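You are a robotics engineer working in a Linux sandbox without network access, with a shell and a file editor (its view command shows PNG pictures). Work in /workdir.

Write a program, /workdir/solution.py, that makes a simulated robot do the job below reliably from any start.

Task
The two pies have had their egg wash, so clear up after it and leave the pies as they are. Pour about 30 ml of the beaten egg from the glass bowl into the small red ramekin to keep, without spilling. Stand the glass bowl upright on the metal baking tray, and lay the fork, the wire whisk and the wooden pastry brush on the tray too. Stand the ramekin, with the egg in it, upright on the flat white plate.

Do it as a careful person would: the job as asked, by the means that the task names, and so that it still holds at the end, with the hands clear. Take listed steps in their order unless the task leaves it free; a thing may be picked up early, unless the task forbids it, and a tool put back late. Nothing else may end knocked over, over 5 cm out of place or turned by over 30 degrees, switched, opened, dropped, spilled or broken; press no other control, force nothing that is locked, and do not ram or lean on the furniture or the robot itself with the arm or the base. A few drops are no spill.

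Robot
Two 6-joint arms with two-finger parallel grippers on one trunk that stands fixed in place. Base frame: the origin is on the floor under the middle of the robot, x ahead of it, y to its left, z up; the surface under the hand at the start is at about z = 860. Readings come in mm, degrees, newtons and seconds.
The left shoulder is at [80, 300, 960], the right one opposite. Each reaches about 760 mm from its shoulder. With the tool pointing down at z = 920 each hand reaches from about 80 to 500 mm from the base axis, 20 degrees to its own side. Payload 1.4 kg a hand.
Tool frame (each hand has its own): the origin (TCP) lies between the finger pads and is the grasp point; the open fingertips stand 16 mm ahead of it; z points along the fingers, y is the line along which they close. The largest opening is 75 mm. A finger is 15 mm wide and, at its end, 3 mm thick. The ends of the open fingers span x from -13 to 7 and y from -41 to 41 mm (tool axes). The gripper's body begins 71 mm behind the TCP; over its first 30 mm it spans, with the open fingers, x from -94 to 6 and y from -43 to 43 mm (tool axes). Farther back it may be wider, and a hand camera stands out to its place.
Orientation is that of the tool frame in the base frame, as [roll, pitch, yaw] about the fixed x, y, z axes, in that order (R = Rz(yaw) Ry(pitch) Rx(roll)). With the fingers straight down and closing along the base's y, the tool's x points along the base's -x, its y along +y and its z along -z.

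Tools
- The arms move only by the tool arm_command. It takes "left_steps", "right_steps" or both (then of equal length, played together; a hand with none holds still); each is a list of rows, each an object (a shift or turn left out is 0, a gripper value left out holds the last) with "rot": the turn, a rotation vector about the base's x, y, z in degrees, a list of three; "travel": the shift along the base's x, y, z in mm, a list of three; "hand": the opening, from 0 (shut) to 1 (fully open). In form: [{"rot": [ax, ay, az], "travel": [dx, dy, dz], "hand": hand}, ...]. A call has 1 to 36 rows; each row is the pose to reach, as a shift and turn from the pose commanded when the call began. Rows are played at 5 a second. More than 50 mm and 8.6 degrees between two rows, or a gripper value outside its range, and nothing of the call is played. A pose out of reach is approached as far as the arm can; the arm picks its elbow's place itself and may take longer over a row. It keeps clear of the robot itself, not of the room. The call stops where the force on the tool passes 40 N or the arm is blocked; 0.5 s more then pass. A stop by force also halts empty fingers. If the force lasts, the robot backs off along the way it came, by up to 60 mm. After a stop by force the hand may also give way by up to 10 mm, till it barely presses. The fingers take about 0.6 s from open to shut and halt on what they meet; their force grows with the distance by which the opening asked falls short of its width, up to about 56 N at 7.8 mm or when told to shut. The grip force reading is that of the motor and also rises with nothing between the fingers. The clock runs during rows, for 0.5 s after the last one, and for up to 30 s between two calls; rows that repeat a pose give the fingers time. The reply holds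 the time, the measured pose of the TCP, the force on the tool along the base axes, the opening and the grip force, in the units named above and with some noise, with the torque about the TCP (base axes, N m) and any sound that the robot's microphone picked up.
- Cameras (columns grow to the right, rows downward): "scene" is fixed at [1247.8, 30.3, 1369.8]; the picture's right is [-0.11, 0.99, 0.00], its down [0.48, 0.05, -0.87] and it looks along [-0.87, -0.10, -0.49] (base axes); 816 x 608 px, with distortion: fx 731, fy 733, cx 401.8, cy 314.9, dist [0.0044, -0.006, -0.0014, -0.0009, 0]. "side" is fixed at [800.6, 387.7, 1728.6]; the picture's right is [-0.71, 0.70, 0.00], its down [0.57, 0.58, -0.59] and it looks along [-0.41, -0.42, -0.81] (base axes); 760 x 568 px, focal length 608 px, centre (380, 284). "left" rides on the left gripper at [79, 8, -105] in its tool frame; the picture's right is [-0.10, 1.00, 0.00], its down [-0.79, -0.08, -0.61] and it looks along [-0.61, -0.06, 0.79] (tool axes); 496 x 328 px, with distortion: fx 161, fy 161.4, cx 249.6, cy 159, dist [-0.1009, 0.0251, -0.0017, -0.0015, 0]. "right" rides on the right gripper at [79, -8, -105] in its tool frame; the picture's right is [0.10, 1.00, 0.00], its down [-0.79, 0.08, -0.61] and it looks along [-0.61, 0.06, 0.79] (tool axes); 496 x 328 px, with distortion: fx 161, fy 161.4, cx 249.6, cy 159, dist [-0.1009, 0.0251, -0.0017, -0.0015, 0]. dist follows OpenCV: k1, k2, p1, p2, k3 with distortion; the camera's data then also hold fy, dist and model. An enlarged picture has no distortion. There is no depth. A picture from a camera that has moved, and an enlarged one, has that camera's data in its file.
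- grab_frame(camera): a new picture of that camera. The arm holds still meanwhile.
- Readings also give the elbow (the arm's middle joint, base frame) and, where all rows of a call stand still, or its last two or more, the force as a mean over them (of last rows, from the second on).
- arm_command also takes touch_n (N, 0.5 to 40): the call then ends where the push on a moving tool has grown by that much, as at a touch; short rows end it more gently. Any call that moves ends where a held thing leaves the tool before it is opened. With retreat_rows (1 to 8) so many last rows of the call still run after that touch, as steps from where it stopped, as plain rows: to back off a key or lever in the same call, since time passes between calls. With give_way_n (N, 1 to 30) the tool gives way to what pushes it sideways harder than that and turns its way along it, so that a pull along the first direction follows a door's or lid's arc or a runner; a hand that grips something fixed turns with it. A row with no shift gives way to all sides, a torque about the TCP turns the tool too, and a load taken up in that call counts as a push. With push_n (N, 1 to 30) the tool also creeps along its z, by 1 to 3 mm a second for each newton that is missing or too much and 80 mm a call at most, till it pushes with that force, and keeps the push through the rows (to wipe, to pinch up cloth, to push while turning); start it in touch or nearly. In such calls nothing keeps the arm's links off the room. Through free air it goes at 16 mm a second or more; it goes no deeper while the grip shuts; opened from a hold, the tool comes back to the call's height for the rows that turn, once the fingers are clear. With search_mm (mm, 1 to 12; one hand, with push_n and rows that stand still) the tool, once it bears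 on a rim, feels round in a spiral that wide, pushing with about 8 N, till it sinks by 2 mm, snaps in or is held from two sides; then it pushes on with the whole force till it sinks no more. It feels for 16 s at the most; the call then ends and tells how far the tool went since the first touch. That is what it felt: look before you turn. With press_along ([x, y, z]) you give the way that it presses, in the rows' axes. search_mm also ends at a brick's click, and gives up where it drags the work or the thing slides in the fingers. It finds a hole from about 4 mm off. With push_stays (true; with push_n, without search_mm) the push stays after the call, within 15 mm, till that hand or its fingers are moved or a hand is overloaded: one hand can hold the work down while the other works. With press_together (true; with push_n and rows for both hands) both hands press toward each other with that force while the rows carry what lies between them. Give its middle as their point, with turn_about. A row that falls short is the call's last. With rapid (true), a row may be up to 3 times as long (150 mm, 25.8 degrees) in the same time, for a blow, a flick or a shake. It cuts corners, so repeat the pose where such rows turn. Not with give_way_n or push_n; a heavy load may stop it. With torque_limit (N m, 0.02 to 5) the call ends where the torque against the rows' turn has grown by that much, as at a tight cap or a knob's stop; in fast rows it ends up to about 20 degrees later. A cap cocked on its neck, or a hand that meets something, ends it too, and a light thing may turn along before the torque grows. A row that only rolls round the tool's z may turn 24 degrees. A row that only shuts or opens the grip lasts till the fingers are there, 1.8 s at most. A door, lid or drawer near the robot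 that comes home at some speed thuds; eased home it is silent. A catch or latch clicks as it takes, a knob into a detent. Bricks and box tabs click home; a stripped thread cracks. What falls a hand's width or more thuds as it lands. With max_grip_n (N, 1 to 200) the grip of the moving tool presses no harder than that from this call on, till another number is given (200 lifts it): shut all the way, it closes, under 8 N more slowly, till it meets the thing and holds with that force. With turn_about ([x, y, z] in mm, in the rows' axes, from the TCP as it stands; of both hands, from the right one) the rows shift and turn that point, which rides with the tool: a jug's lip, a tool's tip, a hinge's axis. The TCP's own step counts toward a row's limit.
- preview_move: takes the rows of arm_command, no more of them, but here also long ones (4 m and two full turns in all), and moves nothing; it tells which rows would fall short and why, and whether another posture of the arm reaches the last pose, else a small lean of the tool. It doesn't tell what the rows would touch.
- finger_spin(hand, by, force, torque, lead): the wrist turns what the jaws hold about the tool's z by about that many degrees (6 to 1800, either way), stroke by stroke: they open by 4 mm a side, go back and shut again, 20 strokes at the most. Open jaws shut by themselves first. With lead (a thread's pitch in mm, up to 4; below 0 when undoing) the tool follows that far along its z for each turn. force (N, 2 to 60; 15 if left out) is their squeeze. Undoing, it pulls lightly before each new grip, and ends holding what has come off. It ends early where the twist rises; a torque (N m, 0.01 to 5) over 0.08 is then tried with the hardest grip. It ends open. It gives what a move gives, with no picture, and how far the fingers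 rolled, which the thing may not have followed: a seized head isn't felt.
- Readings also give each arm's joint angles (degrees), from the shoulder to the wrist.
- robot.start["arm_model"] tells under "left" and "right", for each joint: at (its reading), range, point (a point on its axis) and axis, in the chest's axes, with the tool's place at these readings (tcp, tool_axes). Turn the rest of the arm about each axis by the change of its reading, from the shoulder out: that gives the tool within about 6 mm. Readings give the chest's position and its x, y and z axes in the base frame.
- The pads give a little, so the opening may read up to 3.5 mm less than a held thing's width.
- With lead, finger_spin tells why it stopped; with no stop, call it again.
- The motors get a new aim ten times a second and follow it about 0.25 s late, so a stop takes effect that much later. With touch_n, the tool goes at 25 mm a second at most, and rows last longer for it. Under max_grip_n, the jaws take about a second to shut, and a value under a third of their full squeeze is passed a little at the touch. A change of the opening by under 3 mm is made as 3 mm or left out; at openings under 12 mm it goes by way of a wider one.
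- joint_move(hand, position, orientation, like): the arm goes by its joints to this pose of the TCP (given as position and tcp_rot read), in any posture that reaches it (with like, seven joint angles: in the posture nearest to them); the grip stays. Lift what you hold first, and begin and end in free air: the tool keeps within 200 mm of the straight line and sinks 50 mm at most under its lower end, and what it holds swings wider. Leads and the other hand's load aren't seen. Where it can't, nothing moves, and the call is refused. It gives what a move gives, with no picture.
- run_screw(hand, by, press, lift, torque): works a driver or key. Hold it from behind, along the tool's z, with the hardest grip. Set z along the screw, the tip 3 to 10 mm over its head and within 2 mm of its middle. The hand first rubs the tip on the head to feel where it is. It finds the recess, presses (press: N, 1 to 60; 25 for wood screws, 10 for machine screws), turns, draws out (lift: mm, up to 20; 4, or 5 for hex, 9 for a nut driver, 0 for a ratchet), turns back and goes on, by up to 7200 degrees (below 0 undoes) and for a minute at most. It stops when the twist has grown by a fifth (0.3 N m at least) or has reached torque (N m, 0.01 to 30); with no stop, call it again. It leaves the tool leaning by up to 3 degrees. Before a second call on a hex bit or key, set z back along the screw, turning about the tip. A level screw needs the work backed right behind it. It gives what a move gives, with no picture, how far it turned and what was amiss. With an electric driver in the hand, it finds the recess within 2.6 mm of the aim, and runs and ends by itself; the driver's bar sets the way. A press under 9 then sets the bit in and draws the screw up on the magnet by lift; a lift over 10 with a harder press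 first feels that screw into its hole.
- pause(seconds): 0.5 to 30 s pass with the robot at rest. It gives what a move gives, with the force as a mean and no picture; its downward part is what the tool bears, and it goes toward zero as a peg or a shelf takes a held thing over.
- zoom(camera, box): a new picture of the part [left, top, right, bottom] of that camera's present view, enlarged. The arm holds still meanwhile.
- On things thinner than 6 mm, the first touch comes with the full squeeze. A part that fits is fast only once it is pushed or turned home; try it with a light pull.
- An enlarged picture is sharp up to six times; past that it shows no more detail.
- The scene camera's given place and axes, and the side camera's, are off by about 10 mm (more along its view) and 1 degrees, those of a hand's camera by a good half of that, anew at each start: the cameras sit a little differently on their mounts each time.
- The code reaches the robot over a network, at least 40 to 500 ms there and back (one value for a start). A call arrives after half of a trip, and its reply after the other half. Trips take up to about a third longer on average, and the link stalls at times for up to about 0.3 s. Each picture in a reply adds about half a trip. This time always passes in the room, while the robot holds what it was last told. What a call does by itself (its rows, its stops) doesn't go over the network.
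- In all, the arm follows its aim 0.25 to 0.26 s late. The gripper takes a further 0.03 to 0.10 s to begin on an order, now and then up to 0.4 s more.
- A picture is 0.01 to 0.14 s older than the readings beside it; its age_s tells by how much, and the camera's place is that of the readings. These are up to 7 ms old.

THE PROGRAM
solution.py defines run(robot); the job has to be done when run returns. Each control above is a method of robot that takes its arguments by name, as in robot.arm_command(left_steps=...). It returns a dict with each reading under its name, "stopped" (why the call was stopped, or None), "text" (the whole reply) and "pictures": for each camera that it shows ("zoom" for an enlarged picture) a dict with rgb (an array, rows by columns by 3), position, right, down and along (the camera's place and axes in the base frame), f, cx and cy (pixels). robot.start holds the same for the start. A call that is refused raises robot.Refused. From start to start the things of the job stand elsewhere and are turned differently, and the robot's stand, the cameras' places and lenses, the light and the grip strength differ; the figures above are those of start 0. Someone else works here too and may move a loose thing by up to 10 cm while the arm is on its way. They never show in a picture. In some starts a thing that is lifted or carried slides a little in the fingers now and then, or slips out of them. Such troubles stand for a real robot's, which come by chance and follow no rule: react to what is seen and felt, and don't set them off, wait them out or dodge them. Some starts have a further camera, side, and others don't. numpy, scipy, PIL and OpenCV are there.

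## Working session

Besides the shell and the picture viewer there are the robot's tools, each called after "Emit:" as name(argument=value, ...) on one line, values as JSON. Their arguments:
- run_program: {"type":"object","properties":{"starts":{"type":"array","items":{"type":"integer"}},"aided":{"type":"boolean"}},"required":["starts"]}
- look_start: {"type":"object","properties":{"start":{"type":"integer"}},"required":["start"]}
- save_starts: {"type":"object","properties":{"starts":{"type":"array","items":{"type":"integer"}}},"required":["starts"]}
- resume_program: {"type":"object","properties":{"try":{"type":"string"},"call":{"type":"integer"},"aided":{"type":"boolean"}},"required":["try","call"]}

Start 0 reads:
clock: 0.0
left_position: [306.8, 300.1, 885.1]
left_tcp_rot: [-179.6, 0.4, -179.9]
left_force: [-0.2, -0.1, -0.4]
left_wrist_torque: [-0.02, 0.03, 0.01]
left_opening: 75.1
left_gripper_force: 0.0
left_joint angles: [-0.3, 7.8, 0.0, 118.3, 53.5, 89.6, -0.2]
left_elbow: [115.9, 300.0, 1222.1]
right_position: [307.8, -299.6, 885.0]
right_tcp_rot: [179.4, 0.7, -179.9]
right_force: [0.1, -0.3, -0.3]
right_wrist_torque: [0.01, 0.04, 0.05]
right_opening: 75.1
right_gripper_force: 0.1
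right_joint angles: [-0.3, 7.8, 0.0, 118.3, 53.2, 89.4, -0.4]
right_elbow: [115.8, -300.1, 1222.0]
chest position: [0.2, 0.0, 960.1]
chest axes: [[1.0, 0.0, 0.0], [0.0, 1.0, 0.0], [0.0, 0.0, 1.0]]
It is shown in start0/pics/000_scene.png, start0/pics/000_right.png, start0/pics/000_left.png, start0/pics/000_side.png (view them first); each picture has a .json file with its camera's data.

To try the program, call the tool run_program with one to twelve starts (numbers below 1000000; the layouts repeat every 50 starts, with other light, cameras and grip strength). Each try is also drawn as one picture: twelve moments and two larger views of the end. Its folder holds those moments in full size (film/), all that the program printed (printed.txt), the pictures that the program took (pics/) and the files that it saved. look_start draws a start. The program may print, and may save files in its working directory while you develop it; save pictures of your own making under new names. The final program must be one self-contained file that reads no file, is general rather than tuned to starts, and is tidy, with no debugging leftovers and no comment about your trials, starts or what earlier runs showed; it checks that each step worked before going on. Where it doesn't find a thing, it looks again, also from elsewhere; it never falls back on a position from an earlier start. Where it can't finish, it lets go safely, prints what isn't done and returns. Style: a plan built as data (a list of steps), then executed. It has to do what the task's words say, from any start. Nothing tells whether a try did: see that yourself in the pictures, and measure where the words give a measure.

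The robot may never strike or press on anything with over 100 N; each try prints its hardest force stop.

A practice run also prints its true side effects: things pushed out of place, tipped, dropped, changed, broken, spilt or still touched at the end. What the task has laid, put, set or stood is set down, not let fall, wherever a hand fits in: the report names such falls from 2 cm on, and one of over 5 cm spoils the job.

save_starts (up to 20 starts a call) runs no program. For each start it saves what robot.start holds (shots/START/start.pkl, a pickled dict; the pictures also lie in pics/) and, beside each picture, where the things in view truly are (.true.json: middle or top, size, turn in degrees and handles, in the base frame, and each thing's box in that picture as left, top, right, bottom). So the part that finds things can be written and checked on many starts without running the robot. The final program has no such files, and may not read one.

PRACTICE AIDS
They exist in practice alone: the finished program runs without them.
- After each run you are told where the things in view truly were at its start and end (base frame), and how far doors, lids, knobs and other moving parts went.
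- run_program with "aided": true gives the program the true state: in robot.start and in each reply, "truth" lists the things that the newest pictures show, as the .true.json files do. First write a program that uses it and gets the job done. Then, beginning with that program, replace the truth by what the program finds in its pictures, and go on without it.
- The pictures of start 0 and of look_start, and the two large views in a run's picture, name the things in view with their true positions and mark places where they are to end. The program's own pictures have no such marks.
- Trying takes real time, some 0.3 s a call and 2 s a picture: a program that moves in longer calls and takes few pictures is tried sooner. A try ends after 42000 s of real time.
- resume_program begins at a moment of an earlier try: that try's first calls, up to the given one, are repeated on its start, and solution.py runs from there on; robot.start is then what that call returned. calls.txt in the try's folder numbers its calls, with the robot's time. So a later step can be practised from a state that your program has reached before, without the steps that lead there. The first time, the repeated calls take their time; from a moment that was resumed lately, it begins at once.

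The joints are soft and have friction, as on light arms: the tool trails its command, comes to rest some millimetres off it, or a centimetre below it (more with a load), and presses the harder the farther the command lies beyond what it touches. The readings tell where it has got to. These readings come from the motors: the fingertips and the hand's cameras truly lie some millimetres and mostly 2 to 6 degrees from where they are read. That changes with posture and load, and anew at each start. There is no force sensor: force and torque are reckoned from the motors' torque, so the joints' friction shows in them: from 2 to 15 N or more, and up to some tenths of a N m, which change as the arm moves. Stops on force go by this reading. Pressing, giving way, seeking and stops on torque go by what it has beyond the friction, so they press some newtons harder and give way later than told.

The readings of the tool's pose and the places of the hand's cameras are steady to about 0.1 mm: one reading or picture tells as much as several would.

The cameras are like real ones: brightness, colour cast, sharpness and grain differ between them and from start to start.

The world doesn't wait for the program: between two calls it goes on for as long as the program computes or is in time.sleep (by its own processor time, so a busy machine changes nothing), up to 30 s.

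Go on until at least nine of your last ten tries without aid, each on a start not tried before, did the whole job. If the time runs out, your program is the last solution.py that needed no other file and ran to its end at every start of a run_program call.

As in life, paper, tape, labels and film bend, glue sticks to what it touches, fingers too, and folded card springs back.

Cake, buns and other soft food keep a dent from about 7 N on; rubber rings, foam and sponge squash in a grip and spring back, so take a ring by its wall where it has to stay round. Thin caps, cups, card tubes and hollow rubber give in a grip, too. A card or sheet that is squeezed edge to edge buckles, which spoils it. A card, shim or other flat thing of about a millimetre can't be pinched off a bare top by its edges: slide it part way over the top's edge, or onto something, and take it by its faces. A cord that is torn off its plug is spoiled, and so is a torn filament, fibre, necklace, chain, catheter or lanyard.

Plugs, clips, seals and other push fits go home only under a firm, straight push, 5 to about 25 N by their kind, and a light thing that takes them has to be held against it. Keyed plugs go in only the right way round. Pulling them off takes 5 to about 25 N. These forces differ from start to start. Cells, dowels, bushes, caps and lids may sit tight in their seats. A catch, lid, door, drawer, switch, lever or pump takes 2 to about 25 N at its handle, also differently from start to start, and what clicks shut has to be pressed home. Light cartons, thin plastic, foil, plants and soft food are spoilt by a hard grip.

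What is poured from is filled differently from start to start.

```bash
cd /workdir; ls -laR . | head -50; for f in start0/pics/*.json; do echo $f; cat $f; echo; done; nproc; free -g; python3 -c "import cv2, scipy, numpy; print(cv2.__version__, scipy.__version__, numpy.__version__)"; python3 --version; pip list 2>/dev/null
```

```text
.:
total 16
drwxr-xr-x  4 agent agent 4096 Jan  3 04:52 .
drwxr-xr-x 22 root  root  4096 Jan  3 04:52 ..
drwxr-xr-x  2 agent agent 4096 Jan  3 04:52 pics
drwxr-xr-x  3 agent agent 4096 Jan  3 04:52 start0

./pics:
total 8
drwxr-xr-x 2 agent agent 4096 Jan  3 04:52 .
drwxr-xr-x 4 agent agent 4096 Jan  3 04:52 ..

./start0:
total 12
drwxr-xr-x 3 agent agent 4096 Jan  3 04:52 .
drwxr-xr-x 4 agent agent 4096 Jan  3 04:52 ..
drwxr-xr-x 2 agent agent 4096 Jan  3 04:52 pics

./start0/pics:
total 1820
drwxr-xr-x 2 agent agent   4096 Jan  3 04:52 .
drwxr-xr-x 3 agent agent   4096 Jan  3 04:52 ..
-rw-r--r-- 1 agent agent    277 Jan  1  1970 000_left.json
-rw-r--r-- 1 agent agent 211888 Jan  1  1970 000_left.png
-rw-r--r-- 1 agent agent    275 Jan  1  1970 000_right.json
-rw-r--r-- 1 agent agent 259003 Jan  1  1970 000_right.png
-rw-r--r-- 1 agent agent    274 Jan  1  1970 000_scene.json
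-rw-r--r-- 1 agent agent 728500 Jan  1  1970 000_scene.png
-rw-r--r-- 1 agent agent    196 Jan  1  1970 000_side.json
-rw-r--r-- 1 agent agent 632804 Jan  1  1970 000_side.png
start0/pics/000_left.json
{"position": [226.3, 308.1, 990.7], "right": [0.0971, 0.9952, -0.0062], "down": [0.7832, -0.0726, 0.6174], "along": [0.6141, -0.0648, -0.7866], "f": 161.0, "cx": 249.6, "cy": 159.0, "fy": 161.4, "dist": [-0.1009, 0.0251, -0.0017, -0.0015, 0], "model": "radial", "age_s": 0.046}
start0/pics/000_right.json
{"position": [228.3, -308.8, 988.4], "right": [-0.0985, 0.9951, 0.0094], "down": [0.7803, 0.0713, 0.6214], "along": [0.6176, 0.0686, -0.7835], "f": 161.0, "cx": 249.6, "cy": 159.0, "fy": 161.4, "dist": [-0.1009, 0.0251, -0.0017, -0.0015, 0], "model": "radial", "age_s": 0.03}
start0/pics/000_scene.json
{"position": [1247.8, 30.3, 1369.8], "right": [-0.112, 0.9937, 0.0], "down": [0.4831, 0.0545, -0.8739], "along": [-0.8684, -0.0979, -0.4861], "f": 731.0, "cx": 401.8, "cy": 314.9, "fy": 733.0, "dist": [0.0044, -0.006, -0.0014, -0.0009, 0], "model": "radial", "age_s": 0.041}
start0/pics/000_side.json
{"position": [800.6, 387.7, 1728.6], "right": [-0.7137, 0.7004, 0.0], "down": [0.5665, 0.5773, -0.5881], "along": [-0.4119, -0.4197, -0.8088], "f": 607.7, "cx": 380.0, "cy": 284.0, "age_s": 0.048}
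2
               total        used        free      shared  buff/cache   available
Mem:               3           0           3           0           0           3
Swap:              0           0           0
4.12.0 1.16.1 2.3.5
Python 3.13.15
```

View /workdir/start0/pics/000_scene.png

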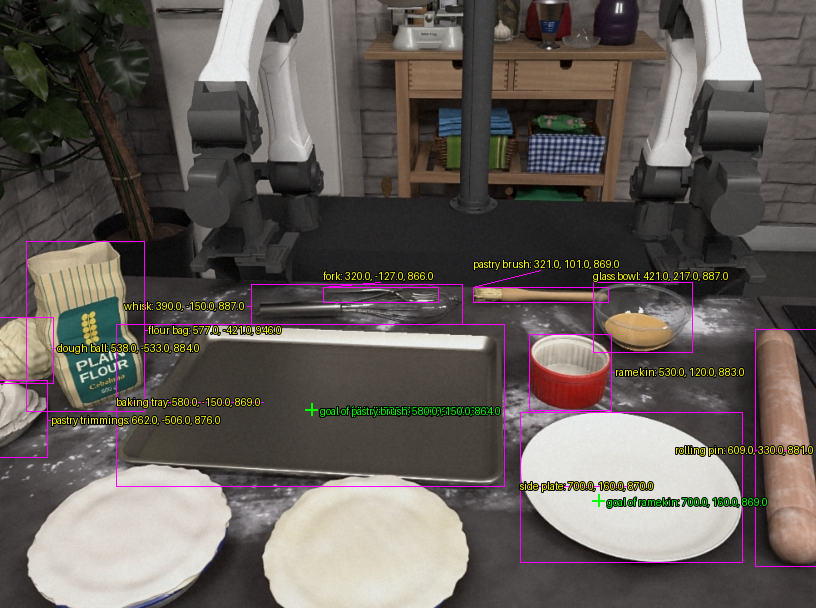

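View /workdir/start0/pics/000_side.png

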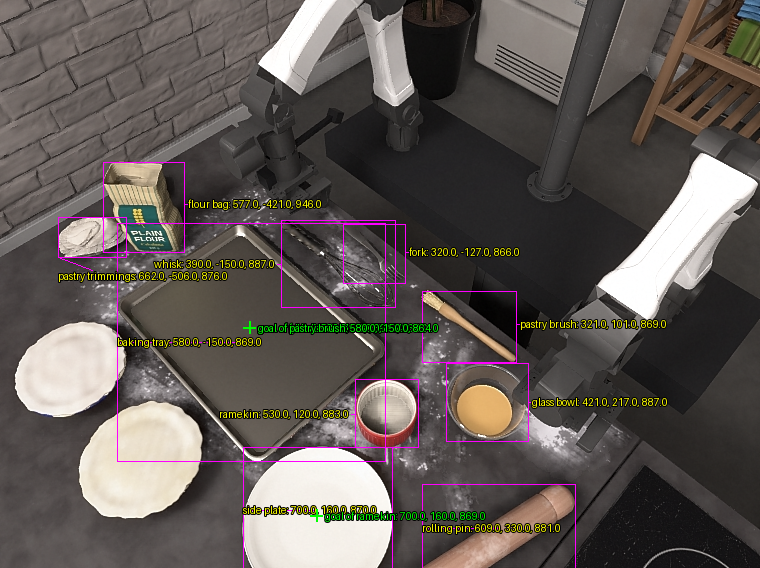

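View /workdir/start0/pics/000_left.png

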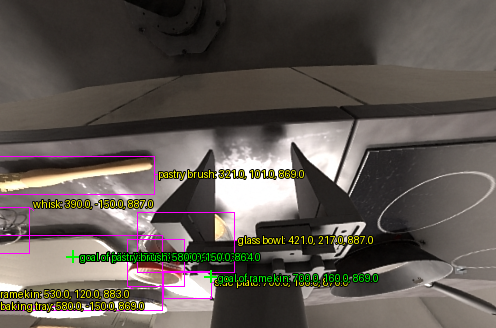

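View /workdir/start0/pics/000_right.png

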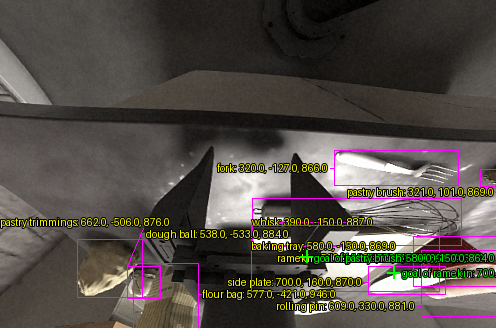

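Emit:
save_starts(starts=[0,1,2,3,4,5,6,7,8,9,10,11,12,13,14,15,16,17,18,19])

```text
shots/0: start.pkl, pics/000_scene.true.json, pics/000_right.true.json, pics/000_left.true.json, pics/000_side.true.json
shots/1: start.pkl, pics/000_scene.true.json, pics/000_right.true.json, pics/000_left.true.json, pics/000_side.true.json
shots/2: start.pkl, pics/000_scene.true.json, pics/000_right.true.json, pics/000_left.true.json, pics/000_side.true.json
shots/3: start.pkl, pics/000_scene.true.json, pics/000_right.true.json, pics/000_left.true.json, pics/000_side.true.json
shots/4: start.pkl, pics/000_scene.true.json, pics/000_right.true.json, pics/000_left.true.json, pics/000_side.true.json
shots/5: start.pkl, pics/000_scene.true.json, pics/000_right.true.json, pics/000_left.true.json, pics/000_side.true.json
shots/6: start.pkl, pics/000_scene.true.json, pics/000_right.true.json, pics/000_left.true.json, pics/000_side.true.json
start 7: the simulator could not run this start; take another
shots/8: start.pkl, pics/000_scene.true.json, pics/000_right.true.json, pics/000_left.true.json, pics/000_side.true.json
shots/9: start.pkl, pics/000_scene.true.json, pics/000_right.true.json, pics/000_left.true.json, pics/000_side.true.json
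shots/10: start.pkl, pics/000_scene.true.json, pics/000_right.true.json, pics/000_left.true.json, pics/000_side.true.json
shots/11: start.pkl, pics/000_scene.true.json, pics/000_right.true.json, pics/000_left.true.json, pics/000_side.true.json
shots/12: start.pkl, pics/000_scene.true.json, pics/000_right.true.json, pics/000_left.true.json, pics/000_side.true.json
shots/13: start.pkl, pics/000_scene.true.json, pics/000_right.true.json, pics/000_left.true.json, pics/000_side.true.json
shots/14: start.pkl, pics/000_scene.true.json, pics/000_right.true.json, pics/000_left.true.json, pics/000_side.true.json
shots/15: start.pkl, pics/000_scene.true.json, pics/000_right.true.json, pics/000_left.true.json, pics/000_side.true.json
shots/16: start.pkl, pics/000_scene.true.json, pics/000_right.true.json, pics/000_left.true.json, pics/000_side.true.json
shots/17: start.pkl, pics/000_scene.true.json, pics/000_right.true.json, pics/000_left.true.json, pics/000_side.true.json
shots/18: start.pkl, pics/000_scene.true.json, pics/000_right.true.json, pics/000_left.true.json, pics/000_side.true.json
shots/19: start.pkl, pics/000_scene.true.json, pics/000_right.true.json, pics/000_left.true.json, pics/000_side.true.json
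```

```bash
cd /workdir; ls shots/1 shots/1/pics; cat shots/0/pics/000_scene.true.json; echo; python3 -c "
import pickle
s=pickle.load(open('shots/0/start.pkl','rb'))
for k,v in s.items():
    if k=='pictures':
        for c,p in v.items(): print(c,{a:(b if a!='rgb' else (b.shape,b.dtype)) for a,b in p.items()})
    else: print(k,':',v)
"
```

```text
shots/1:
pics
start.pkl

shots/1/pics:
000_left.json
000_left.png
000_left.true.json
000_right.json
000_right.png
000_right.true.json
000_scene.json
000_scene.png
000_scene.true.json
000_side.json
000_side.png
000_side.true.json
{"time_s": 0.0, "things": [{"name": "glass bowl", "centre": [421.0, 217.0, 887.0], "size": [114.0, 112.0, 55.0], "yaw": 90.0, "tilt": 0, "foot_top_z": [860.0, 915.0], "box": [593, 282, 692, 352]}, {"name": "ramekin", "centre": [530.0, 120.0, 883.0], "size": [90.0, 88.0, 46.0], "yaw": 90.0, "tilt": 0, "foot_top_z": [860.0, 906.0], "box": [529, 334, 611, 410]}, {"name": "baking sheet", "top": [580.0, -150.0, 864.0], "size": [355.0, 235.0], "yaw": 90.0}, {"name": "fork", "centre": [320.0, -127.0, 866.0], "size": [170.0, 24.0, 12.0], "yaw": 83.0, "tilt": 0, "foot_top_z": [860.0, 872.0], "box": [323, 287, 438, 302]}, {"name": "whisk", "centre": [390.0, -150.0, 887.0], "size": [289.0, 56.0, 53.0], "yaw": 90.0, "tilt": 0, "foot_top_z": [860.0, 913.0], "handles": [[392.0, -230.0, 874.0]], "box": [251, 284, 462, 324]}, {"name": "pastry brush", "centre": [321.0, 101.0, 869.0], "size": [185.0, 19.0, 20.0], "yaw": -87.0, "tilt": 18, "foot_top_z": [853.0, 884.0], "box": [473, 287, 608, 302]}, {"name": "side plate", "centre": [700.0, 160.0, 870.0], "size": [200.0, 197.0, 20.0], "yaw": 90.0, "tilt": 0, "foot_top_z": [860.0, 880.0], "box": [520, 412, 742, 562]}, {"name": "flour bag", "centre": [577.0, -421.0, 946.0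], "size": [98.0, 62.0, 173.0], "yaw": 134.0, "tilt": 0, "foot_top_z": [860.0, 1033.0], "box": [26, 241, 144, 411]}, {"name": "rolling pin", "centre": [609.0, 330.0, 881.0], "size": [360.0, 42.0, 42.0], "yaw": -15.0, "tilt": 8, "foot_top_z": [857.0, 904.0], "box": [755, 329, 824, 566]}, {"name": "baking tray", "centre": [580.0, -150.0, 869.0], "size": [390.0, 270.0, 18.0], "yaw": 90.0, "tilt": 0, "foot_top_z": [860.0, 878.0], "box": [116, 324, 504, 486]}, {"name": "dough ball", "centre": [538.0, -533.0, 884.0], "corners": [[499.0, -535.0, 885.0], [538.0, -574.0, 875.0], [575.0, -531.0, 868.0], [531.0, -494.0, 865.0]], "top_z": 924.0, "box": [-12, 317, 53, 383]}, {"name": "pastry trimmings", "centre": [662.0, -506.0, 876.0], "corners": [[614.0, -519.0, 868.0], [707.0, -543.0, 875.0], [705.0, -485.0, 875.0], [625.0, -465.0, 868.0]], "top_z": 901.0, "box": [-24, 380, 47, 457]}]}
stopped : None
text : clock: 0.0
left_position: [306.8, 300.1, 885.1]
left_tcp_rot: [-179.6, 0.4, -179.9]
left_force: [-0.2, -0.1, -0.4]
left_wrist_torque: [-0.02, 0.03, 0.01]
left_opening: 75.1
left_gripper_force: 0.0
left_joint angles: [-0.3, 7.8, 0.0, 118.3, 53.5, 89.6, -0.2]
left_elbow: [115.9, 300.0, 1222.1]
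right_position: [307.8, -299.6, 885.0]
right_tcp_rot: [179.4, 0.7, -179.9]
right_force: [0.1, -0.3, -0.3]
right_wrist_torque: [0.01, 0.04, 0.05]
right_opening: 75.1
right_gripper_force: 0.1
right_joint angles: [-0.3, 7.8, 0.0, 118.3, 53.2, 89.4, -0.4]
right_elbow: [115.8, -300.1, 1222.0]
chest position: [0.2, 0.0, 960.1]
chest axes: [[1.0, 0.0, 0.0], [0.0, 1.0, 0.0], [0.0, 0.0, 1.0]]
clock : 0.0
left_position : [306.8, 300.1, 885.1]
left_tcp_rot : [-179.6, 0.4, -179.9]
left_force : [-0.2, -0.1, -0.4]
left_wrist_torque : [-0.02, 0.03, 0.01]
left_opening : 75.1
left_gripper_force : 0.0
left_joint angles : [-0.3, 7.8, 0.0, 118.3, 53.5, 89.6, -0.2]
left_elbow : [115.9, 300.0, 1222.1]
right_position : [307.8, -299.6, 885.0]
right_tcp_rot : [179.4, 0.7, -179.9]
right_force : [0.1, -0.3, -0.3]
right_wrist_torque : [0.01, 0.04, 0.05]
right_opening : 75.1
right_gripper_force : 0.1
right_joint angles : [-0.3, 7.8, 0.0, 118.3, 53.2, 89.4, -0.4]
right_elbow : [115.8, -300.1, 1222.0]
chest position : [0.2, 0.0, 960.1]
chest axes : [[1.0, 0.0, 0.0], [0.0, 1.0, 0.0], [0.0, 0.0, 1.0]]
scene {'position': array([1247.8,   30.3, 1369.8]), 'right': array([-0.112 ,  0.9937,  0.    ]), 'down': array([ 0.4831,  0.0545, -0.8739]), 'along': array([-0.8684, -0.0979, -0.4861]), 'f': 731.0, 'cx': 401.8, 'cy': 314.9, 'fy': 733.0, 'dist': array([ 0.0044, -0.006 , -0.0014, -0.0009,  0.    ]), 'model': 'radial', 'age_s': 0.041, 'rgb': ((608, 816, 3), dtype('uint8'))}
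right {'position': array([ 228.3, -308.8,  988.4]), 'right': array([-0.0985,  0.9951,  0.0094]), 'down': array([0.7803, 0.0713, 0.6214]), 'along': array([ 0.6176,  0.0686, -0.7835]), 'f': 161.0, 'cx': 249.6, 'cy': 159.0, 'fy': 161.4, 'dist': array([-0.1009,  0.0251, -0.0017, -0.0015,  0.    ]), 'model': 'radial', 'age_s': 0.03, 'rgb': ((328, 496, 3), dtype('uint8'))}
left {'position': array([226.3, 308.1, 990.7]), 'right': array([ 0.0971,  0.9952, -0.0062]), 'down': array([ 0.7832, -0.0726,  0.6174]), 'along': array([ 0.6141, -0.0648, -0.7866]), 'f': 161.0, 'cx': 249.6, 'cy': 159.0, 'fy': 161.4, 'dist': array([-0.1009,  0.0251, -0.0017, -0.0015,  0.    ]), 'model': 'radial', 'age_s': 0.046, 'rgb': ((328, 496, 3), dtype('uint8'))}
side {'position': array([ 800.6,  387.7, 1728.6]), 'right': array([-0.7137,  0.7004,  0.    ]), 'down': array([ 0.5665,  0.5773, -0.5881]), 'along': array([-0.4119, -0.4197, -0.8088]), 'f': 607.7, 'cx': 380.0, 'cy': 284.0, 'age_s': 0.048, 'rgb': ((568, 760, 3), dtype('uint8'))}
arm_model : {'left': {'at': [-0.26, 7.8, 0.0, 118.28, 53.54, 89.61, -0.19], 'range': [[-148.0, 173.0], [-88.0, 118.0], [0.0, 0.0], [2.0, 175.0], [-88.0, 88.0], [2.0, 178.0], [-118.0, 118.0]], 'point': [[60.0, 300.0, -40.9], [80.0, 300.1, 0.0], [80.0, 300.1, 0.0], [115.8, 300.2, 261.6], [349.2, 301.3, 165.8], [389.2, 301.5, 92.0], [349.9, 301.1, 56.5]], 'axis': [[0.0, 0.0, -1.0], [-0.0046, 1.0, 0.0], [0.0, 0.0, 0.0], [-0.0046, 1.0, 0.0], [-0.0046, 1.0, 0.0], [1.0, 0.0046, 0.0066], [-0.0066, 0.0068, 1.0]], 'slides': [False, False, False, False, False, False, False], 'tcp': [306.8, 300.1, -74.8], 'tool_axes': [[-1.0, -0.0013, -0.0066], [-0.0012, 1.0, -0.0068], [0.0066, -0.0068, -1.0]]}, 'right': {'at': [-0.27, 7.81, 0.0, 118.3, 53.24, 89.4, -0.38], 'range': [[-148.0, 173.0],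 [-88.0, 118.0], [0.0, 0.0], [2.0, 175.0], [-88.0, 88.0], [2.0, 178.0], [-118.0, 118.0]], 'point': [[60.0, -300.0, -40.9], [80.0, -300.1, 0.0], [80.0, -300.1, 0.0], [115.9, -300.2, 261.6], [349.2, -301.4, 165.6], [389.5, -301.6, 92.1], [350.4, -301.0, 56.4]], 'axis': [[0.0, 0.0, 1.0], [0.0048, 1.0, 0.0], [0.0, 0.0, 0.0], [0.0048, 1.0, 0.0], [0.0048, 1.0, 0.0], [-0.9999, 0.0048, -0.0114], [0.0115, 0.0103, -0.9999]], 'slides': [False, False, False, False, False, False, False], 'tcp': [307.9, -299.7, -75.1], 'tool_axes': [[-0.9999, -0.0019, -0.0115], [-0.002, 0.9999, 0.0103], [0.0115, 0.0103, -0.9999]]}}
```

Emit:
save_starts(starts=[20,21,22,23,24,25,26,27,28,29,30,31,32,33,34,35,36,37,38,39])

```text
shots/20: start.pkl, pics/000_scene.true.json, pics/000_right.true.json, pics/000_left.true.json, pics/000_side.true.json
shots/21: start.pkl, pics/000_scene.true.json, pics/000_right.true.json, pics/000_left.true.json, pics/000_side.true.json
shots/22: start.pkl, pics/000_scene.true.json, pics/000_right.true.json, pics/000_left.true.json, pics/000_side.true.json
shots/23: start.pkl, pics/000_scene.true.json, pics/000_right.true.json, pics/000_left.true.json, pics/000_side.true.json
shots/24: start.pkl, pics/000_scene.true.json, pics/000_right.true.json, pics/000_left.true.json, pics/000_side.true.json
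shots/25: start.pkl, pics/000_scene.true.json, pics/000_right.true.json, pics/000_left.true.json, pics/000_side.true.json
shots/26: start.pkl, pics/000_scene.true.json, pics/000_right.true.json, pics/000_left.true.json, pics/000_side.true.json
shots/27: start.pkl, pics/000_scene.true.json, pics/000_right.true.json, pics/000_left.true.json, pics/000_side.true.json
shots/28: start.pkl, pics/000_scene.true.json, pics/000_right.true.json, pics/000_left.true.json, pics/000_side.true.json
shots/29: start.pkl, pics/000_scene.true.json, pics/000_right.true.json, pics/000_left.true.json, pics/000_side.true.json
shots/30: start.pkl, pics/000_scene.true.json, pics/000_right.true.json, pics/000_left.true.json, pics/000_side.true.json
shots/31: start.pkl, pics/000_scene.true.json, pics/000_right.true.json, pics/000_left.true.json, pics/000_side.true.json
shots/32: start.pkl, pics/000_scene.true.json, pics/000_right.true.json, pics/000_left.true.json, pics/000_side.true.json
shots/33: start.pkl, pics/000_scene.true.json, pics/000_right.true.json, pics/000_left.true.json, pics/000_side.true.json
shots/34: start.pkl, pics/000_scene.true.json, pics/000_right.true.json, pics/000_left.true.json, pics/000_side.true.json
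shots/35: start.pkl, pics/000_scene.true.json, pics/000_right.true.json, pics/000_left.true.json, pics/000_side.true.json
shots/36: start.pkl, pics/000_scene.true.json, pics/000_right.true.json, pics/000_left.true.json, pics/000_side.true.json
start 37: the simulator could not run this start; take another
shots/38: start.pkl, pics/000_scene.true.json, pics/000_right.true.json, pics/000_left.true.json, pics/000_side.true.json
shots/39: start.pkl, pics/000_scene.true.json, pics/000_right.true.json, pics/000_left.true.json, pics/000_side.true.json
```

```bash
cd /workdir; mkdir -p dev view; cat > dev/summ.py <<'E'
import pickle,json,glob,os,numpy as np
def truth(n):
    T={}
    for f in sorted(glob.glob(f'/workdir/shots/{n}/pics/*.true.json')):
        for t in json.load(open(f))['things']: T[t['name']]=t
    return T
def start(n): return pickle.load(open(f'/workdir/shots/{n}/start.pkl','rb'))
def allstarts(): return sorted(int(x) for x in os.listdir('/workdir/shots') if os.path.exists(f'/workdir/shots/{x}/start.pkl'))
if __name__=='__main__':
  for n in allstarts():
    s=start(n);T=truth(n)
    print(n,list(s['pictures']),s['left_position'],s['right_position'],s['chest position'],s['pictures']['scene']['position'],s['pictures']['scene']['f'],s['pictures']['scene']['rgb'].shape,s['pictures']['left']['f'])
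    for k in ['glass bowl','ramekin','side plate','baking tray','fork','whisk','pastry brush']:
        t=T.get(k)
        if t: print('   ',k,t['centre'],t['size'],t['yaw'],t['tilt'],t['foot_top_z'],t.get('handles',''))
    print('    other',[(k,t.get('centre')) for k,t in T.items() if k not in ['glass bowl','ramekin','side plate','baking tray','fork','whisk','pastry brush','baking sheet']])
E
python3 dev/summ.py | head -150
```

```text
0 ['scene', 'right', 'left', 'side'] [306.8, 300.1, 885.1] [307.8, -299.6, 885.0] [0.2, 0.0, 960.1] [1247.8   30.3 1369.8] 731.0 (608, 816, 3) 161.0
    glass bowl [421.0, 217.0, 887.0] [114.0, 112.0, 55.0] 90.0 0 [860.0, 915.0] 
    ramekin [530.0, 120.0, 883.0] [90.0, 88.0, 46.0] 90.0 0 [860.0, 906.0] 
    side plate [700.0, 160.0, 870.0] [200.0, 197.0, 20.0] 90.0 0 [860.0, 880.0] 
    baking tray [580.0, -150.0, 869.0] [390.0, 270.0, 18.0] 90.0 0 [860.0, 878.0] 
    fork [320.0, -127.0, 866.0] [170.0, 24.0, 12.0] 83.0 0 [860.0, 872.0] 
    whisk [390.0, -150.0, 887.0] [289.0, 56.0, 53.0] 90.0 0 [860.0, 913.0] [[392.0, -230.0, 874.0]]
    pastry brush [321.0, 101.0, 869.0] [185.0, 19.0, 20.0] -87.0 18 [853.0, 884.0] 
    other [('flour bag', [577.0, -421.0, 946.0]), ('rolling pin', [609.0, 330.0, 881.0]), ('dough ball', [538.0, -533.0, 884.0]), ('pastry trimmings', [662.0, -506.0, 876.0])]
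1 ['scene', 'right', 'left', 'side'] [306.2, 299.8, 885.7] [398.2, -297.4, 885.5] [-0.1, 0.1, 960.2] [1234.7 -226.6 1257.6] 772.1 (608, 816, 3) 161.0
    glass bowl [421.0, 267.0, 887.0] [114.0, 112.0, 55.0] 90.0 0 [860.0, 915.0] 
    ramekin [530.0, 170.0, 883.0] [90.0, 88.0, 46.0] 90.0 0 [860.0, 906.0] 
    side plate [700.0, 210.0, 870.0] [200.0, 197.0, 20.0] 90.0 0 [860.0, 880.0] 
    baking tray [580.0, -100.0, 869.0] [390.0, 270.0, 18.0] 90.0 0 [860.0, 878.0] 
    fork [306.0, -116.0, 866.0] [170.0, 24.0, 12.0] 88.0 0 [860.0, 872.0] 
    whisk [390.0, -100.0, 887.0] [289.0, 56.0, 53.0] 90.0 0 [860.0, 913.0] [[392.0, -180.0, 874.0]]
    pastry brush [321.0, 151.0, 869.0] [185.0, 19.0, 20.0] -87.0 18 [853.0, 884.0] 
    other [('flour bag', [577.0, -371.0, 946.0]), ('dough ball', [538.0, -483.0, 884.0]), ('pastry trimmings', [662.0, -456.0, 876.0]), ('rolling pin', [609.0, 380.0, 881.0]), ('meat pie', [820.0, -220.0, 881.0])]
2 ['scene', 'right', 'left', 'side'] [498.9, 301.5, 890.8] [397.8, -298.0, 885.3] [0.3, -0.0, 959.9] [1163.6  497.8 1358.8] 771.5 (608, 816, 3) 161.0
    glass bowl [391.0, 293.0, 887.0] [114.0, 112.0, 55.0] 176.0 0 [860.0, 915.0] 
    ramekin [508.0, 135.0, 883.0] [90.0, 88.0, 46.0] -26.0 0 [860.0, 906.0] 
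    side plate [750.0, 160.0, 870.0] [200.0, 197.0, 20.0] 90.0 0 [860.0, 880.0] 
    baking tray [620.0, -152.0, 869.0] [390.0, 270.0, 18.0] -89.0 0 [860.0, 878.0] 
    fork [352.0, -92.0, 866.0] [170.0, 24.0, 12.0] -90.0 0 [860.0, 872.0] 
    whisk [440.0, -150.0, 887.0] [289.0, 56.0, 53.0] 90.0 0 [860.0, 913.0] [[442.0, -230.0, 874.0]]
    pastry brush [371.0, 101.0, 869.0] [185.0, 19.0, 20.0] -87.0 18 [853.0, 884.0] 
    other [('rolling pin', [659.0, 330.0, 881.0]), ('flour bag', [627.0, -421.0, 946.0]), ('dough ball', [588.0, -533.0, 884.0]), ('frying pan', [721.0, 645.0, 903.0]), ('pastry trimmings', [712.0, -506.0, 876.0])]
3 ['scene', 'right', 'left', 'side'] [302.7, 297.7, 892.1] [305.9, -302.5, 884.4] [-0.0, 0.1, 960.0] [1341.9  689.6 1472.1] 833.7 (608, 816, 3) 161.0
    glass bowl [421.0, 217.0, 887.0] [114.0, 112.0, 55.0] 90.0 0 [860.0, 915.0] 
    ramekin [538.0, 143.0, 883.0] [90.0, 88.0, 46.0] 4.0 0 [860.0, 906.0] 
    side plate [700.0, 160.0, 870.0] [200.0, 197.0, 20.0] 90.0 0 [860.0, 880.0] 
    baking tray [580.0, -150.0, 869.0] [390.0, 270.0, 18.0] 90.0 0 [860.0, 878.0] 
    fork [320.0, -135.0, 866.0] [170.0, 24.0, 12.0] 90.0 0 [860.0, 872.0] 
    whisk [382.0, -177.0, 887.0] [289.0, 56.0, 53.0] -87.0 0 [860.0, 913.0] [[376.0, -97.0, 874.0]]
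    pastry brush [321.0, 101.0, 869.0] [185.0, 19.0, 20.0] -87.0 18 [853.0, 884.0] 
    other [('flour bag', [577.0, -421.0, 946.0]), ('rolling pin', [609.0, 330.0, 881.0]), ('dough ball', [538.0, -533.0, 884.0]), ('pastry trimmings', [662.0, -506.0, 876.0])]
4 ['scene', 'right', 'left', 'side'] [377.5, 407.6, 885.0] [397.5, -300.4, 885.2] [0.1, 0.0, 960.1] [1340.1 -127.  1396.4] 780.1 (608, 816, 3) 161.0
    glass bowl [387.0, 285.0, 887.0] [114.0, 112.0, 55.0] -154.0 0 [860.0, 915.0] 
    ramekin [580.0, 70.0, 883.0] [90.0, 88.0, 46.0] 90.0 0 [860.0, 906.0] 
    side plate [750.0, 110.0, 870.0] [200.0, 197.0, 20.0] 90.0 0 [860.0, 880.0] 
    baking tray [630.0, -200.0, 869.0] [390.0, 270.0, 18.0] 90.0 0 [860.0, 878.0] 
    fork [370.0, -185.0, 866.0] [170.0, 24.0, 12.0] 90.0 0 [860.0, 872.0] 
    whisk [440.0, -200.0, 887.0] [289.0, 56.0, 53.0] 90.0 0 [860.0, 913.0] [[442.0, -280.0, 874.0]]
    pastry brush [371.0, 51.0, 869.0] [185.0, 19.0, 20.0] -87.0 18 [853.0, 884.0] 
    other [('flour bag', [627.0, -471.0, 946.0]), ('rolling pin', [659.0, 280.0, 881.0]), ('dough ball', [588.0, -583.0, 884.0]), ('frying pan', [721.0, 595.0, 903.0]), ('pastry trimmings', [712.0, -556.0, 876.0])]
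5 ['scene', 'right', 'left', 'side'] [394.6, 300.5, 891.5] [396.8, -300.2, 885.2] [-0.1, 0.0, 960.3] [1011.3 -536.8 1369. ] 643.6 (608, 816, 3) 161.0
    glass bowl [421.0, 267.0, 887.0] [114.0, 112.0, 55.0] 90.0 0 [860.0, 915.0] 
    ramekin [530.0, 170.0, 883.0] [90.0, 88.0, 46.0] 90.0 0 [860.0, 906.0] 
    side plate [700.0, 210.0, 870.0] [200.0, 197.0, 20.0] 90.0 0 [860.0, 880.0] 
    baking tray [580.0, -100.0, 869.0] [390.0, 270.0, 18.0] 90.0 0 [860.0, 878.0] 
    fork [324.0, -66.0, 866.0] [170.0, 24.0, 12.0] -99.0 0 [860.0, 872.0] 
    whisk [390.0, -100.0, 887.0] [289.0, 56.0, 53.0] 90.0 0 [860.0, 913.0] [[392.0, -180.0, 874.0]]
    pastry brush [321.0, 151.0, 869.0] [185.0, 19.0, 20.0] -87.0 18 [853.0, 884.0] 
    other [('flour bag', [577.0, -371.0, 946.0]), ('rolling pin', [609.0, 380.0, 881.0]), ('dough ball', [538.0, -483.0, 884.0]), ('pastry trimmings', [662.0, -456.0, 876.0]), ('frying pan', [671.0, 695.0, 903.0]), ('meat pie', [820.0, -220.0, 881.0])]
6 ['scene', 'right', 'left', 'side'] [302.1, 300.2, 890.3] [304.5, -302.5, 884.0] [0.1, 0.0, 959.9] [1165.8 -449.1 1259. ] 725.2 (608, 816, 3) 161.0
    glass bowl [421.0, 217.0, 887.0] [114.0, 112.0, 55.0] 90.0 0 [860.0, 915.0] 
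    ramekin [530.0, 120.0, 883.0] [90.0, 88.0, 46.0] 90.0 0 [860.0, 906.0] 
    side plate [700.0, 160.0, 870.0] [200.0, 197.0, 20.0] 90.0 0 [860.0, 880.0] 
    baking tray [580.0, -150.0, 869.0] [390.0, 270.0, 18.0] 90.0 0 [860.0, 878.0] 
    fork [324.0, -113.0, 866.0] [170.0, 24.0, 12.0] 85.0 0 [860.0, 872.0] 
    whisk [390.0, -150.0, 887.0] [289.0, 56.0, 53.0] 90.0 0 [860.0, 913.0] [[392.0, -230.0, 874.0]]
    pastry brush [321.0, 101.0, 869.0] [185.0, 19.0, 20.0] -87.0 18 [853.0, 884.0] 
    other [('flour bag', [577.0, -421.0, 946.0]), ('rolling pin', [609.0, 330.0, 881.0]), ('dough ball', [538.0, -533.0, 884.0]), ('pastry trimmings', [662.0, -506.0, 876.0])]
8 ['scene', 'right', 'left', 'side'] [306.0, 556.2, 887.5] [306.9, -300.2, 884.5] [0.0, -0.0, 960.1] [1349.5  -72.3 1170.2] 833.7 (608, 816, 3) 161.0
    glass bowl [421.0, 267.0, 887.0] [114.0, 112.0, 55.0] 90.0 0 [860.0, 915.0] 
    ramekin [530.0, 170.0, 883.0] [90.0, 88.0, 46.0] 90.0 0 [860.0, 906.0] 
    side plate [700.0, 210.0, 870.0] [200.0, 197.0, 20.0] 90.0 0 [860.0, 880.0] 
    baking tray [580.0, -100.0, 869.0] [390.0, 270.0, 18.0] 90.0 0 [860.0, 878.0] 
    fork [320.0, -85.0, 866.0] [170.0, 24.0, 12.0] 90.0 0 [860.0, 872.0] 
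    whisk [390.0, -141.0, 887.0] [289.0, 56.0, 53.0] -88.0 0 [860.0, 913.0] [[385.0, -61.0, 874.0]]
    pastry brush [321.0, 151.0, 869.0] [185.0, 19.0, 20.0] -87.0 18 [853.0, 884.0] 
    other [('flour bag', [577.0, -371.0, 946.0]), ('dough ball', [538.0, -483.0, 884.0]), ('rolling pin', [609.0, 380.0, 881.0]), ('frying pan', [671.0, 695.0, 903.0])]
9 ['scene', 'right', 'left', 'side'] [377.2, 408.5, 885.2] [306.6, -302.2, 884.6] [0.1, -0.0, 960.2] [1148.5 -517.  1195.7] 768.7 (608, 816, 3) 161.0
    glass bowl [346.0, 287.0, 887.0] [114.0, 112.0, 55.0] -175.0 0 [860.0, 915.0] 
    ramekin [530.0, 120.0, 883.0] [90.0, 88.0, 46.0] 90.0 0 [860.0, 906.0] 
    side plate [700.0, 160.0, 870.0] [200.0, 197.0, 20.0] 90.0 0 [860.0, 880.0] 
    baking tray [580.0, -150.0, 869.0] [390.0, 270.0, 18.0] 90.0 0 [860.0, 878.0] 
    fork [320.0, -135.0, 866.0] [170.0, 24.0, 12.0] 90.0 0 [860.0, 872.0] 
    whisk [393.0, -139.0, 887.0] [289.0, 56.0, 53.0] -90.0 0 [860.0, 913.0] [[391.0, -59.0, 874.0]]
    pastry brush [321.0, 101.0, 869.0] [185.0, 19.0, 20.0] -87.0 18 [853.0, 884.0] 
    other [('rolling pin', [609.0, 330.0, 881.0]), ('flour bag', [577.0, -421.0, 946.0]), ('dough ball', [538.0, -533.0, 884.0]), ('frying pan', [671.0, 645.0, 903.0]), ('pastry trimmings', [662.0, -506.0, 876.0])]
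10 ['scene', 'right', 'left', 'side'] [301.9, 297.9, 892.4] [305.6, -300.7, 884.2] [-0.1, 0.1, 959.9] [1262.4   15.  1328.5] 747.1 (608, 816, 3) 161.0
    glass bowl [407.0, 192.0, 887.0] [114.0, 112.0, 55.0] -90.0 0 [860.0, 915.0] 
    ramekin [529.0, 139.0, 883.0] [90.0, 88.0, 46.0] 92.0 0 [860.0, 906.0] 
    side plate [700.0, 160.0, 870.0] [200.0, 197.0, 20.0] 90.0 0 [860.0, 880.0] 
    baking tray [580.0, -150.0, 869.0] [390.0, 270.0, 18.0] 90.0 0 [860.0, 878.0] 
    fork [312.0, -156.0, 866.0] [170.0, 24.0, 12.0] -105.0 0 [860.0, 872.0] 
    whisk [390.0, -150.0, 887.0] [289.0, 56.0, 53.0] 90.0 0 [860.0, 913.0] [[392.0, -230.0, 874.0]]
    pastry brush [321.0, 101.0, 869.0] [185.0, 19.0, 20.0] -87.0 18 [853.0, 884.0] 
    other [('flour bag', [577.0, -421.0, 946.0]), ('rolling pin', [609.0, 330.0, 881.0]), ('dough ball', [538.0, -533.0, 884.0]), ('pastry trimmings', [662.0, -506.0, 876.0])]
11 ['scene', 'right', 'left', 'side'] [305.9, 300.3, 885.0] [307.0, -302.5, 884.5] [-0.2, 0.1, 960.0] [1192.6 -308.2 1369.7] 712.2 (608, 816, 3) 161.0
    glass bowl [421.0, 217.0, 887.0] [114.0, 112.0, 55.0] 90.0 0 [860.0, 915.0] 
    ramekin [530.0, 120.0, 883.0] [90.0, 88.0, 46.0] 90.0 0 [860.0, 906.0] 
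    side plate [700.0, 160.0, 870.0] [200.0, 197.0, 20.0] 90.0 0 [860.0, 880.0] 
    baking tray [580.0, -150.0, 869.0] [390.0, 270.0, 18.0] 90.0 0 [860.0, 878.0] 
    fork [313.0, -124.0, 866.0] [170.0, 24.0, 12.0] 92.0 0 [860.0, 872.0] 
    whisk [387.0, -187.0, 887.0] [289.0, 56.0, 53.0] 86.0 0 [860.0, 913.0] [[384.0, -267.0, 874.0]]
    pastry brush [321.0, 101.0, 869.0] [185.0, 19.0, 20.0] -87.0 18 [853.0, 884.0] 
    other [('flour bag', [577.0, -421.0, 946.0]), ('rolling pin', [609.0, 330.0, 881.0]), ('dough ball', [538.0, -533.0, 884.0]), ('pastry trimmings', [662.0, -506.0, 876.0])]
12 ['scene', 'right', 'left', 'side'] [307.1, 299.6, 885.1] [305.7, -300.1, 884.3] [-0.0, 0.1, 959.9] [1505.6  339.1 1526.2] 833.7 (608, 816, 3) 161.0
    glass bowl [421.0, 217.0, 887.0] [114.0, 112.0, 55.0] 90.0 0 [860.0, 915.0] 
    ramekin [530.0, 120.0, 883.0] [90.0, 88.0, 46.0] 90.0 0 [860.0, 906.0] 
    side plate [700.0, 160.0, 870.0] [200.0, 197.0, 20.0] 90.0 0 [860.0, 880.0] 
    baking tray [580.0, -150.0, 869.0] [390.0, 270.0, 18.0] 90.0 0 [860.0, 878.0] 
    fork [317.0, -141.0, 866.0] [170.0, 24.0, 12.0] -94.0 0 [860.0, 872.0] 
    whisk [390.0, -150.0, 887.0] [289.0, 56.0, 53.0] 90.0 0 [860.0, 913.0] [[392.0, -230.0, 874.0]]
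    pastry brush [321.0, 101.0, 869.0] [185.0, 19.0, 20.0] -87.0 18 [853.0, 884.0] 
    other [('flour bag', [577.0, -421.0, 946.0]), ('rolling pin', [609.0, 330.0, 881.0]), ('dough ball', [538.0, -533.0, 884.0]), ('pastry trimmings', [662.0, -506.0, 876.0])]
13 ['scene', 'right', 'left', 'side'] [302.1, 300.1, 893.9] [307.2, -297.8, 884.5] [0.1, -0.0, 960.0] [1248.   -48.5 1369.7] 743.8 (608, 816, 3) 161.0
    glass bowl [421.0, 217.0, 887.0] [114.0, 112.0, 55.0] 90.0 0 [860.0, 915.0] 
    ramekin [530.0, 120.0, 883.0] [90.0, 88.0, 46.0] 90.0 0 [860.0, 906.0] 
    side plate [700.0, 160.0, 870.0] [200.0, 197.0, 20.0] 90.0 0 [860.0, 880.0] 
    baking tray [580.0, -150.0, 869.0] [390.0, 270.0, 18.0] 90.0 0 [860.0, 878.0] 
    fork [320.0, -135.0, 866.0] [170.0, 24.0, 12.0] 90.0 0 [860.0, 872.0] 
    whisk [387.0, -174.0, 887.0] [289.0, 56.0, 53.0] 92.0 0 [860.0, 913.0] [[392.0, -254.0, 874.0]]
    pastry brush [321.0, 101.0, 869.0] [185.0, 19.0, 20.0] -87.0 18 [853.0, 884.0] 
    other [('flour bag', [577.0, -421.0, 946.0]), ('rolling pin', [609.0, 330.0, 881.0]), ('dough ball', [538.0, -533.0, 884.0]), ('pastry trimmings', [662.0, -506.0, 876.0])]
14 ['scene', 'right', 'left', 'side'] [397.8, 300.8, 885.6] [379.3, -409.6, 885.2] [0.2, -0.2, 960.1] [1393.  -701.8 1364.6] 833.7 (608, 816, 3) 161.0
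    glass bowl [418.0, 177.0, 887.0] [114.0, 112.0, 55.0] -3.0 0 [860.0, 915.0] 
    ramekin [536.0, 147.0, 883.0] [90.0, 88.0, 46.0] 89.0 0 [860.0, 906.0] 
    side plate [700.0, 160.0, 870.0] [200.0, 197.0, 20.0] 90.0 0 [860.0, 880.0] 
    baking tray [580.0, -150.0, 869.0] [390.0, 270.0, 18.0] 90.0 0 [860.0, 878.0] 
    fork [313.0, -186.0, 866.0] [170.0, 24.0, 12.0] -95.0 0 [860.0, 872.0] 
    whisk [390.0, -150.0, 887.0] [289.0, 56.0, 53.0] 90.0 0 [860.0, 913.0] [[392.0, -230.0, 874.0]]
    pastry brush [321.0, 101.0, 869.0] [185.0, 19.0, 20.0] -87.0 18 [853.0, 884.0] 
    other [('dough ball', [538.0, -533.0, 884.0]), ('flour bag', [577.0, -421.0, 946.0]), ('rolling pin', [609.0, 330.0, 881.0]), ('pastry trimmings', [662.0, -506.0, 876.0]), ('frying pan', [671.0, 645.0, 903.0])]
15 ['scene', 'right', 'left', 'side'] [306.0, 299.9, 885.0] [305.9, -297.7, 884.6] [-0.2, 0.0, 960.0] [1430.7  546.5 1490.7] 833.7 (608, 816, 3) 161.0
    glass bowl [421.0, 217.0, 887.0] [114.0, 112.0, 55.0] 90.0 0 [860.0, 915.0] 
    ramekin [530.0, 120.0, 883.0] [90.0, 88.0, 46.0] 90.0 0 [860.0, 906.0] 
    side plate [700.0, 160.0, 870.0] [200.0, 197.0, 20.0] 90.0 0 [860.0, 880.0] 
    baking tray [580.0, -150.0, 869.0] [390.0, 270.0, 18.0] 90.0 0 [860.0, 878.0] 
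    fork [318.0, -96.0, 866.0] [170.0, 24.0, 12.0] 79.0 0 [860.0, 872.0] 
    whisk [390.0, -150.0, 887.0] [289.0, 56.0, 53.0] 90.0 0 [860.0, 913.0] [[392.0, -230.0, 874.0]]
    pastry brush [321.0, 101.0, 869.0] [185.0, 19.0, 20.0] -87.0 18 [853.0, 884.0] 
    other [('flour bag', [577.0, -421.0, 946.0]), ('rolling pin', [609.0, 330.0, 881.0]), ('dough ball', [538.0, -533.0, 884.0]), ('pastry trimmings', [662.0, -506.0, 876.0])]
16 ['scene', 'right', 'left', 'side'] [308.4, 303.0, 885.2] [306.7, -302.4, 884.4] [0.0, -0.0, 960.0] [1321.1 -172.3 1190.8] 822.8 (608, 816, 3) 161.0
    glass bowl [471.0, 217.0, 887.0] [114.0, 112.0, 55.0] 90.0 0 [860.0, 915.0] 
    ramekin [580.0, 120.0, 883.0] [90.0, 88.0, 46.0] 90.0 0 [860.0, 906.0] 
    side plate [750.0, 160.0, 870.0] [200.0, 197.0, 20.0] 90.0 0 [860.0, 880.0] 
    baking tray [630.0, -150.0, 869.0] [390.0, 270.0, 18.0] 90.0 0 [860.0, 878.0] 
    fork [370.0, -135.0, 866.0] [170.0, 24.0, 12.0] 90.0 0 [860.0, 872.0] 
    whisk [424.0, -241.0, 887.0] [289.0, 56.0, 53.0] -90.0 0 [860.0, 913.0] [[422.0, -161.0, 874.0]]
    pastry brush [371.0, 101.0, 869.0] [185.0, 19.0, 20.0] -87.0 18 [853.0, 884.0] 
    other [('flour bag', [627.0, -421.0, 946.0]), ('rolling pin', [659.0, 330.0, 881.0]), ('dough ball', [588.0, -533.0, 884.0])]
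17 ['scene', 'right', 'left', 'side'] [305.8, 300.7, 885.6] [306.5, -302.6, 884.5] [0.1, -0.0, 959.9] [1246.7    3.6 1374.4] 733.1 (608, 816, 3) 161.0
    glass bowl [421.0, 217.0, 887.0] [114.0, 112.0, 55.0] 90.0 0 [860.0, 915.0] 
    ramekin [530.0, 120.0, 883.0] [90.0, 88.0, 46.0] 90.0 0 [860.0, 906.0] 
    side plate [700.0, 160.0, 870.0] [200.0, 197.0, 20.0] 90.0 0 [860.0, 880.0] 
    baking tray [580.0, -150.0, 869.0] [390.0, 270.0, 18.0] 90.0 0 [860.0, 878.0] 
    fork [317.0, -155.0, 866.0] [170.0, 24.0, 12.0] 104.0 0 [860.0, 872.0] Traceback (most recent call last):
  File "/workdir/dev/summ.py", line 12, in <module>
    print(n,list(s['pictures']),s['left_position'],s['right_position'],s['chest position'],s['pictures']['scene']['position'],s['pictures']['scene']['f'],s['pictures']['scene']['rgb'].shape,s['pictures']['left']['f'])
    ~~~~~^^^^^^^^^^^^^^^^^^^^^^^^^^^^^^^^^^^^^^^^^^^^^^^^^^^^^^^^^^^^^^^^^^^^^^^^^^^^^^^^^^^^^^^^^^^^^^^^^^^^^^^^^^^^^^^^^^^^^^^^^^^^^^^^^^^^^^^^^^^^^^^^^^^^^^^^^^^^^^^^^^^^^^^^^^^^^^^^^^^^^^^^^^^^^^^^^^^^^^^^^^^^^^^^
BrokenPipeError: [Errno 32] Broken pipe
```

Emit:
save_starts(starts=[40,41,42,43,44,45,46,47,48,49,57,87,100,101,102,103,104,105,106,108])

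```text
shots/40: start.pkl, pics/000_scene.true.json, pics/000_right.true.json, pics/000_left.true.json, pics/000_side.true.json
shots/41: start.pkl, pics/000_scene.true.json, pics/000_right.true.json, pics/000_left.true.json, pics/000_side.true.json
shots/42: start.pkl, pics/000_scene.true.json, pics/000_right.true.json, pics/000_left.true.json, pics/000_side.true.json
shots/43: start.pkl, pics/000_scene.true.json, pics/000_right.true.json, pics/000_left.true.json, pics/000_side.true.json
shots/44: start.pkl, pics/000_scene.true.json, pics/000_right.true.json, pics/000_left.true.json, pics/000_side.true.json
start 45: the simulator could not run this start; take another
start 46: the simulator could not run this start; take another
shots/47: start.pkl, pics/000_scene.true.json, pics/000_right.true.json, pics/000_left.true.json, pics/000_side.true.json
shots/48: start.pkl, pics/000_scene.true.json, pics/000_right.true.json, pics/000_left.true.json, pics/000_side.true.json
shots/49: start.pkl, pics/000_scene.true.json, pics/000_right.true.json, pics/000_left.true.json, pics/000_side.true.json
start 57: the simulator could not run this start; take another
shots/87: start.pkl, pics/000_scene.true.json, pics/000_right.true.json, pics/000_left.true.json, pics/000_side.true.json
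shots/100: start.pkl, pics/000_scene.true.json, pics/000_right.true.json, pics/000_left.true.json, pics/000_side.true.json
shots/101: start.pkl, pics/000_scene.true.json, pics/000_right.true.json, pics/000_left.true.json, pics/000_side.true.json
shots/102: start.pkl, pics/000_scene.true.json, pics/000_right.true.json, pics/000_left.true.json, pics/000_side.true.json
shots/103: start.pkl, pics/000_scene.true.json, pics/000_right.true.json, pics/000_left.true.json, pics/000_side.true.json
shots/104: start.pkl, pics/000_scene.true.json, pics/000_right.true.json, pics/000_left.true.json, pics/000_side.true.json
shots/105: start.pkl, pics/000_scene.true.json, pics/000_right.true.json, pics/000_left.true.json, pics/000_side.true.json
shots/106: start.pkl, pics/000_scene.true.json, pics/000_right.true.json, pics/000_left.true.json, pics/000_side.true.json
shots/108: start.pkl, pics/000_scene.true.json, pics/000_right.true.json, pics/000_left.true.json, pics/000_side.true.json
```

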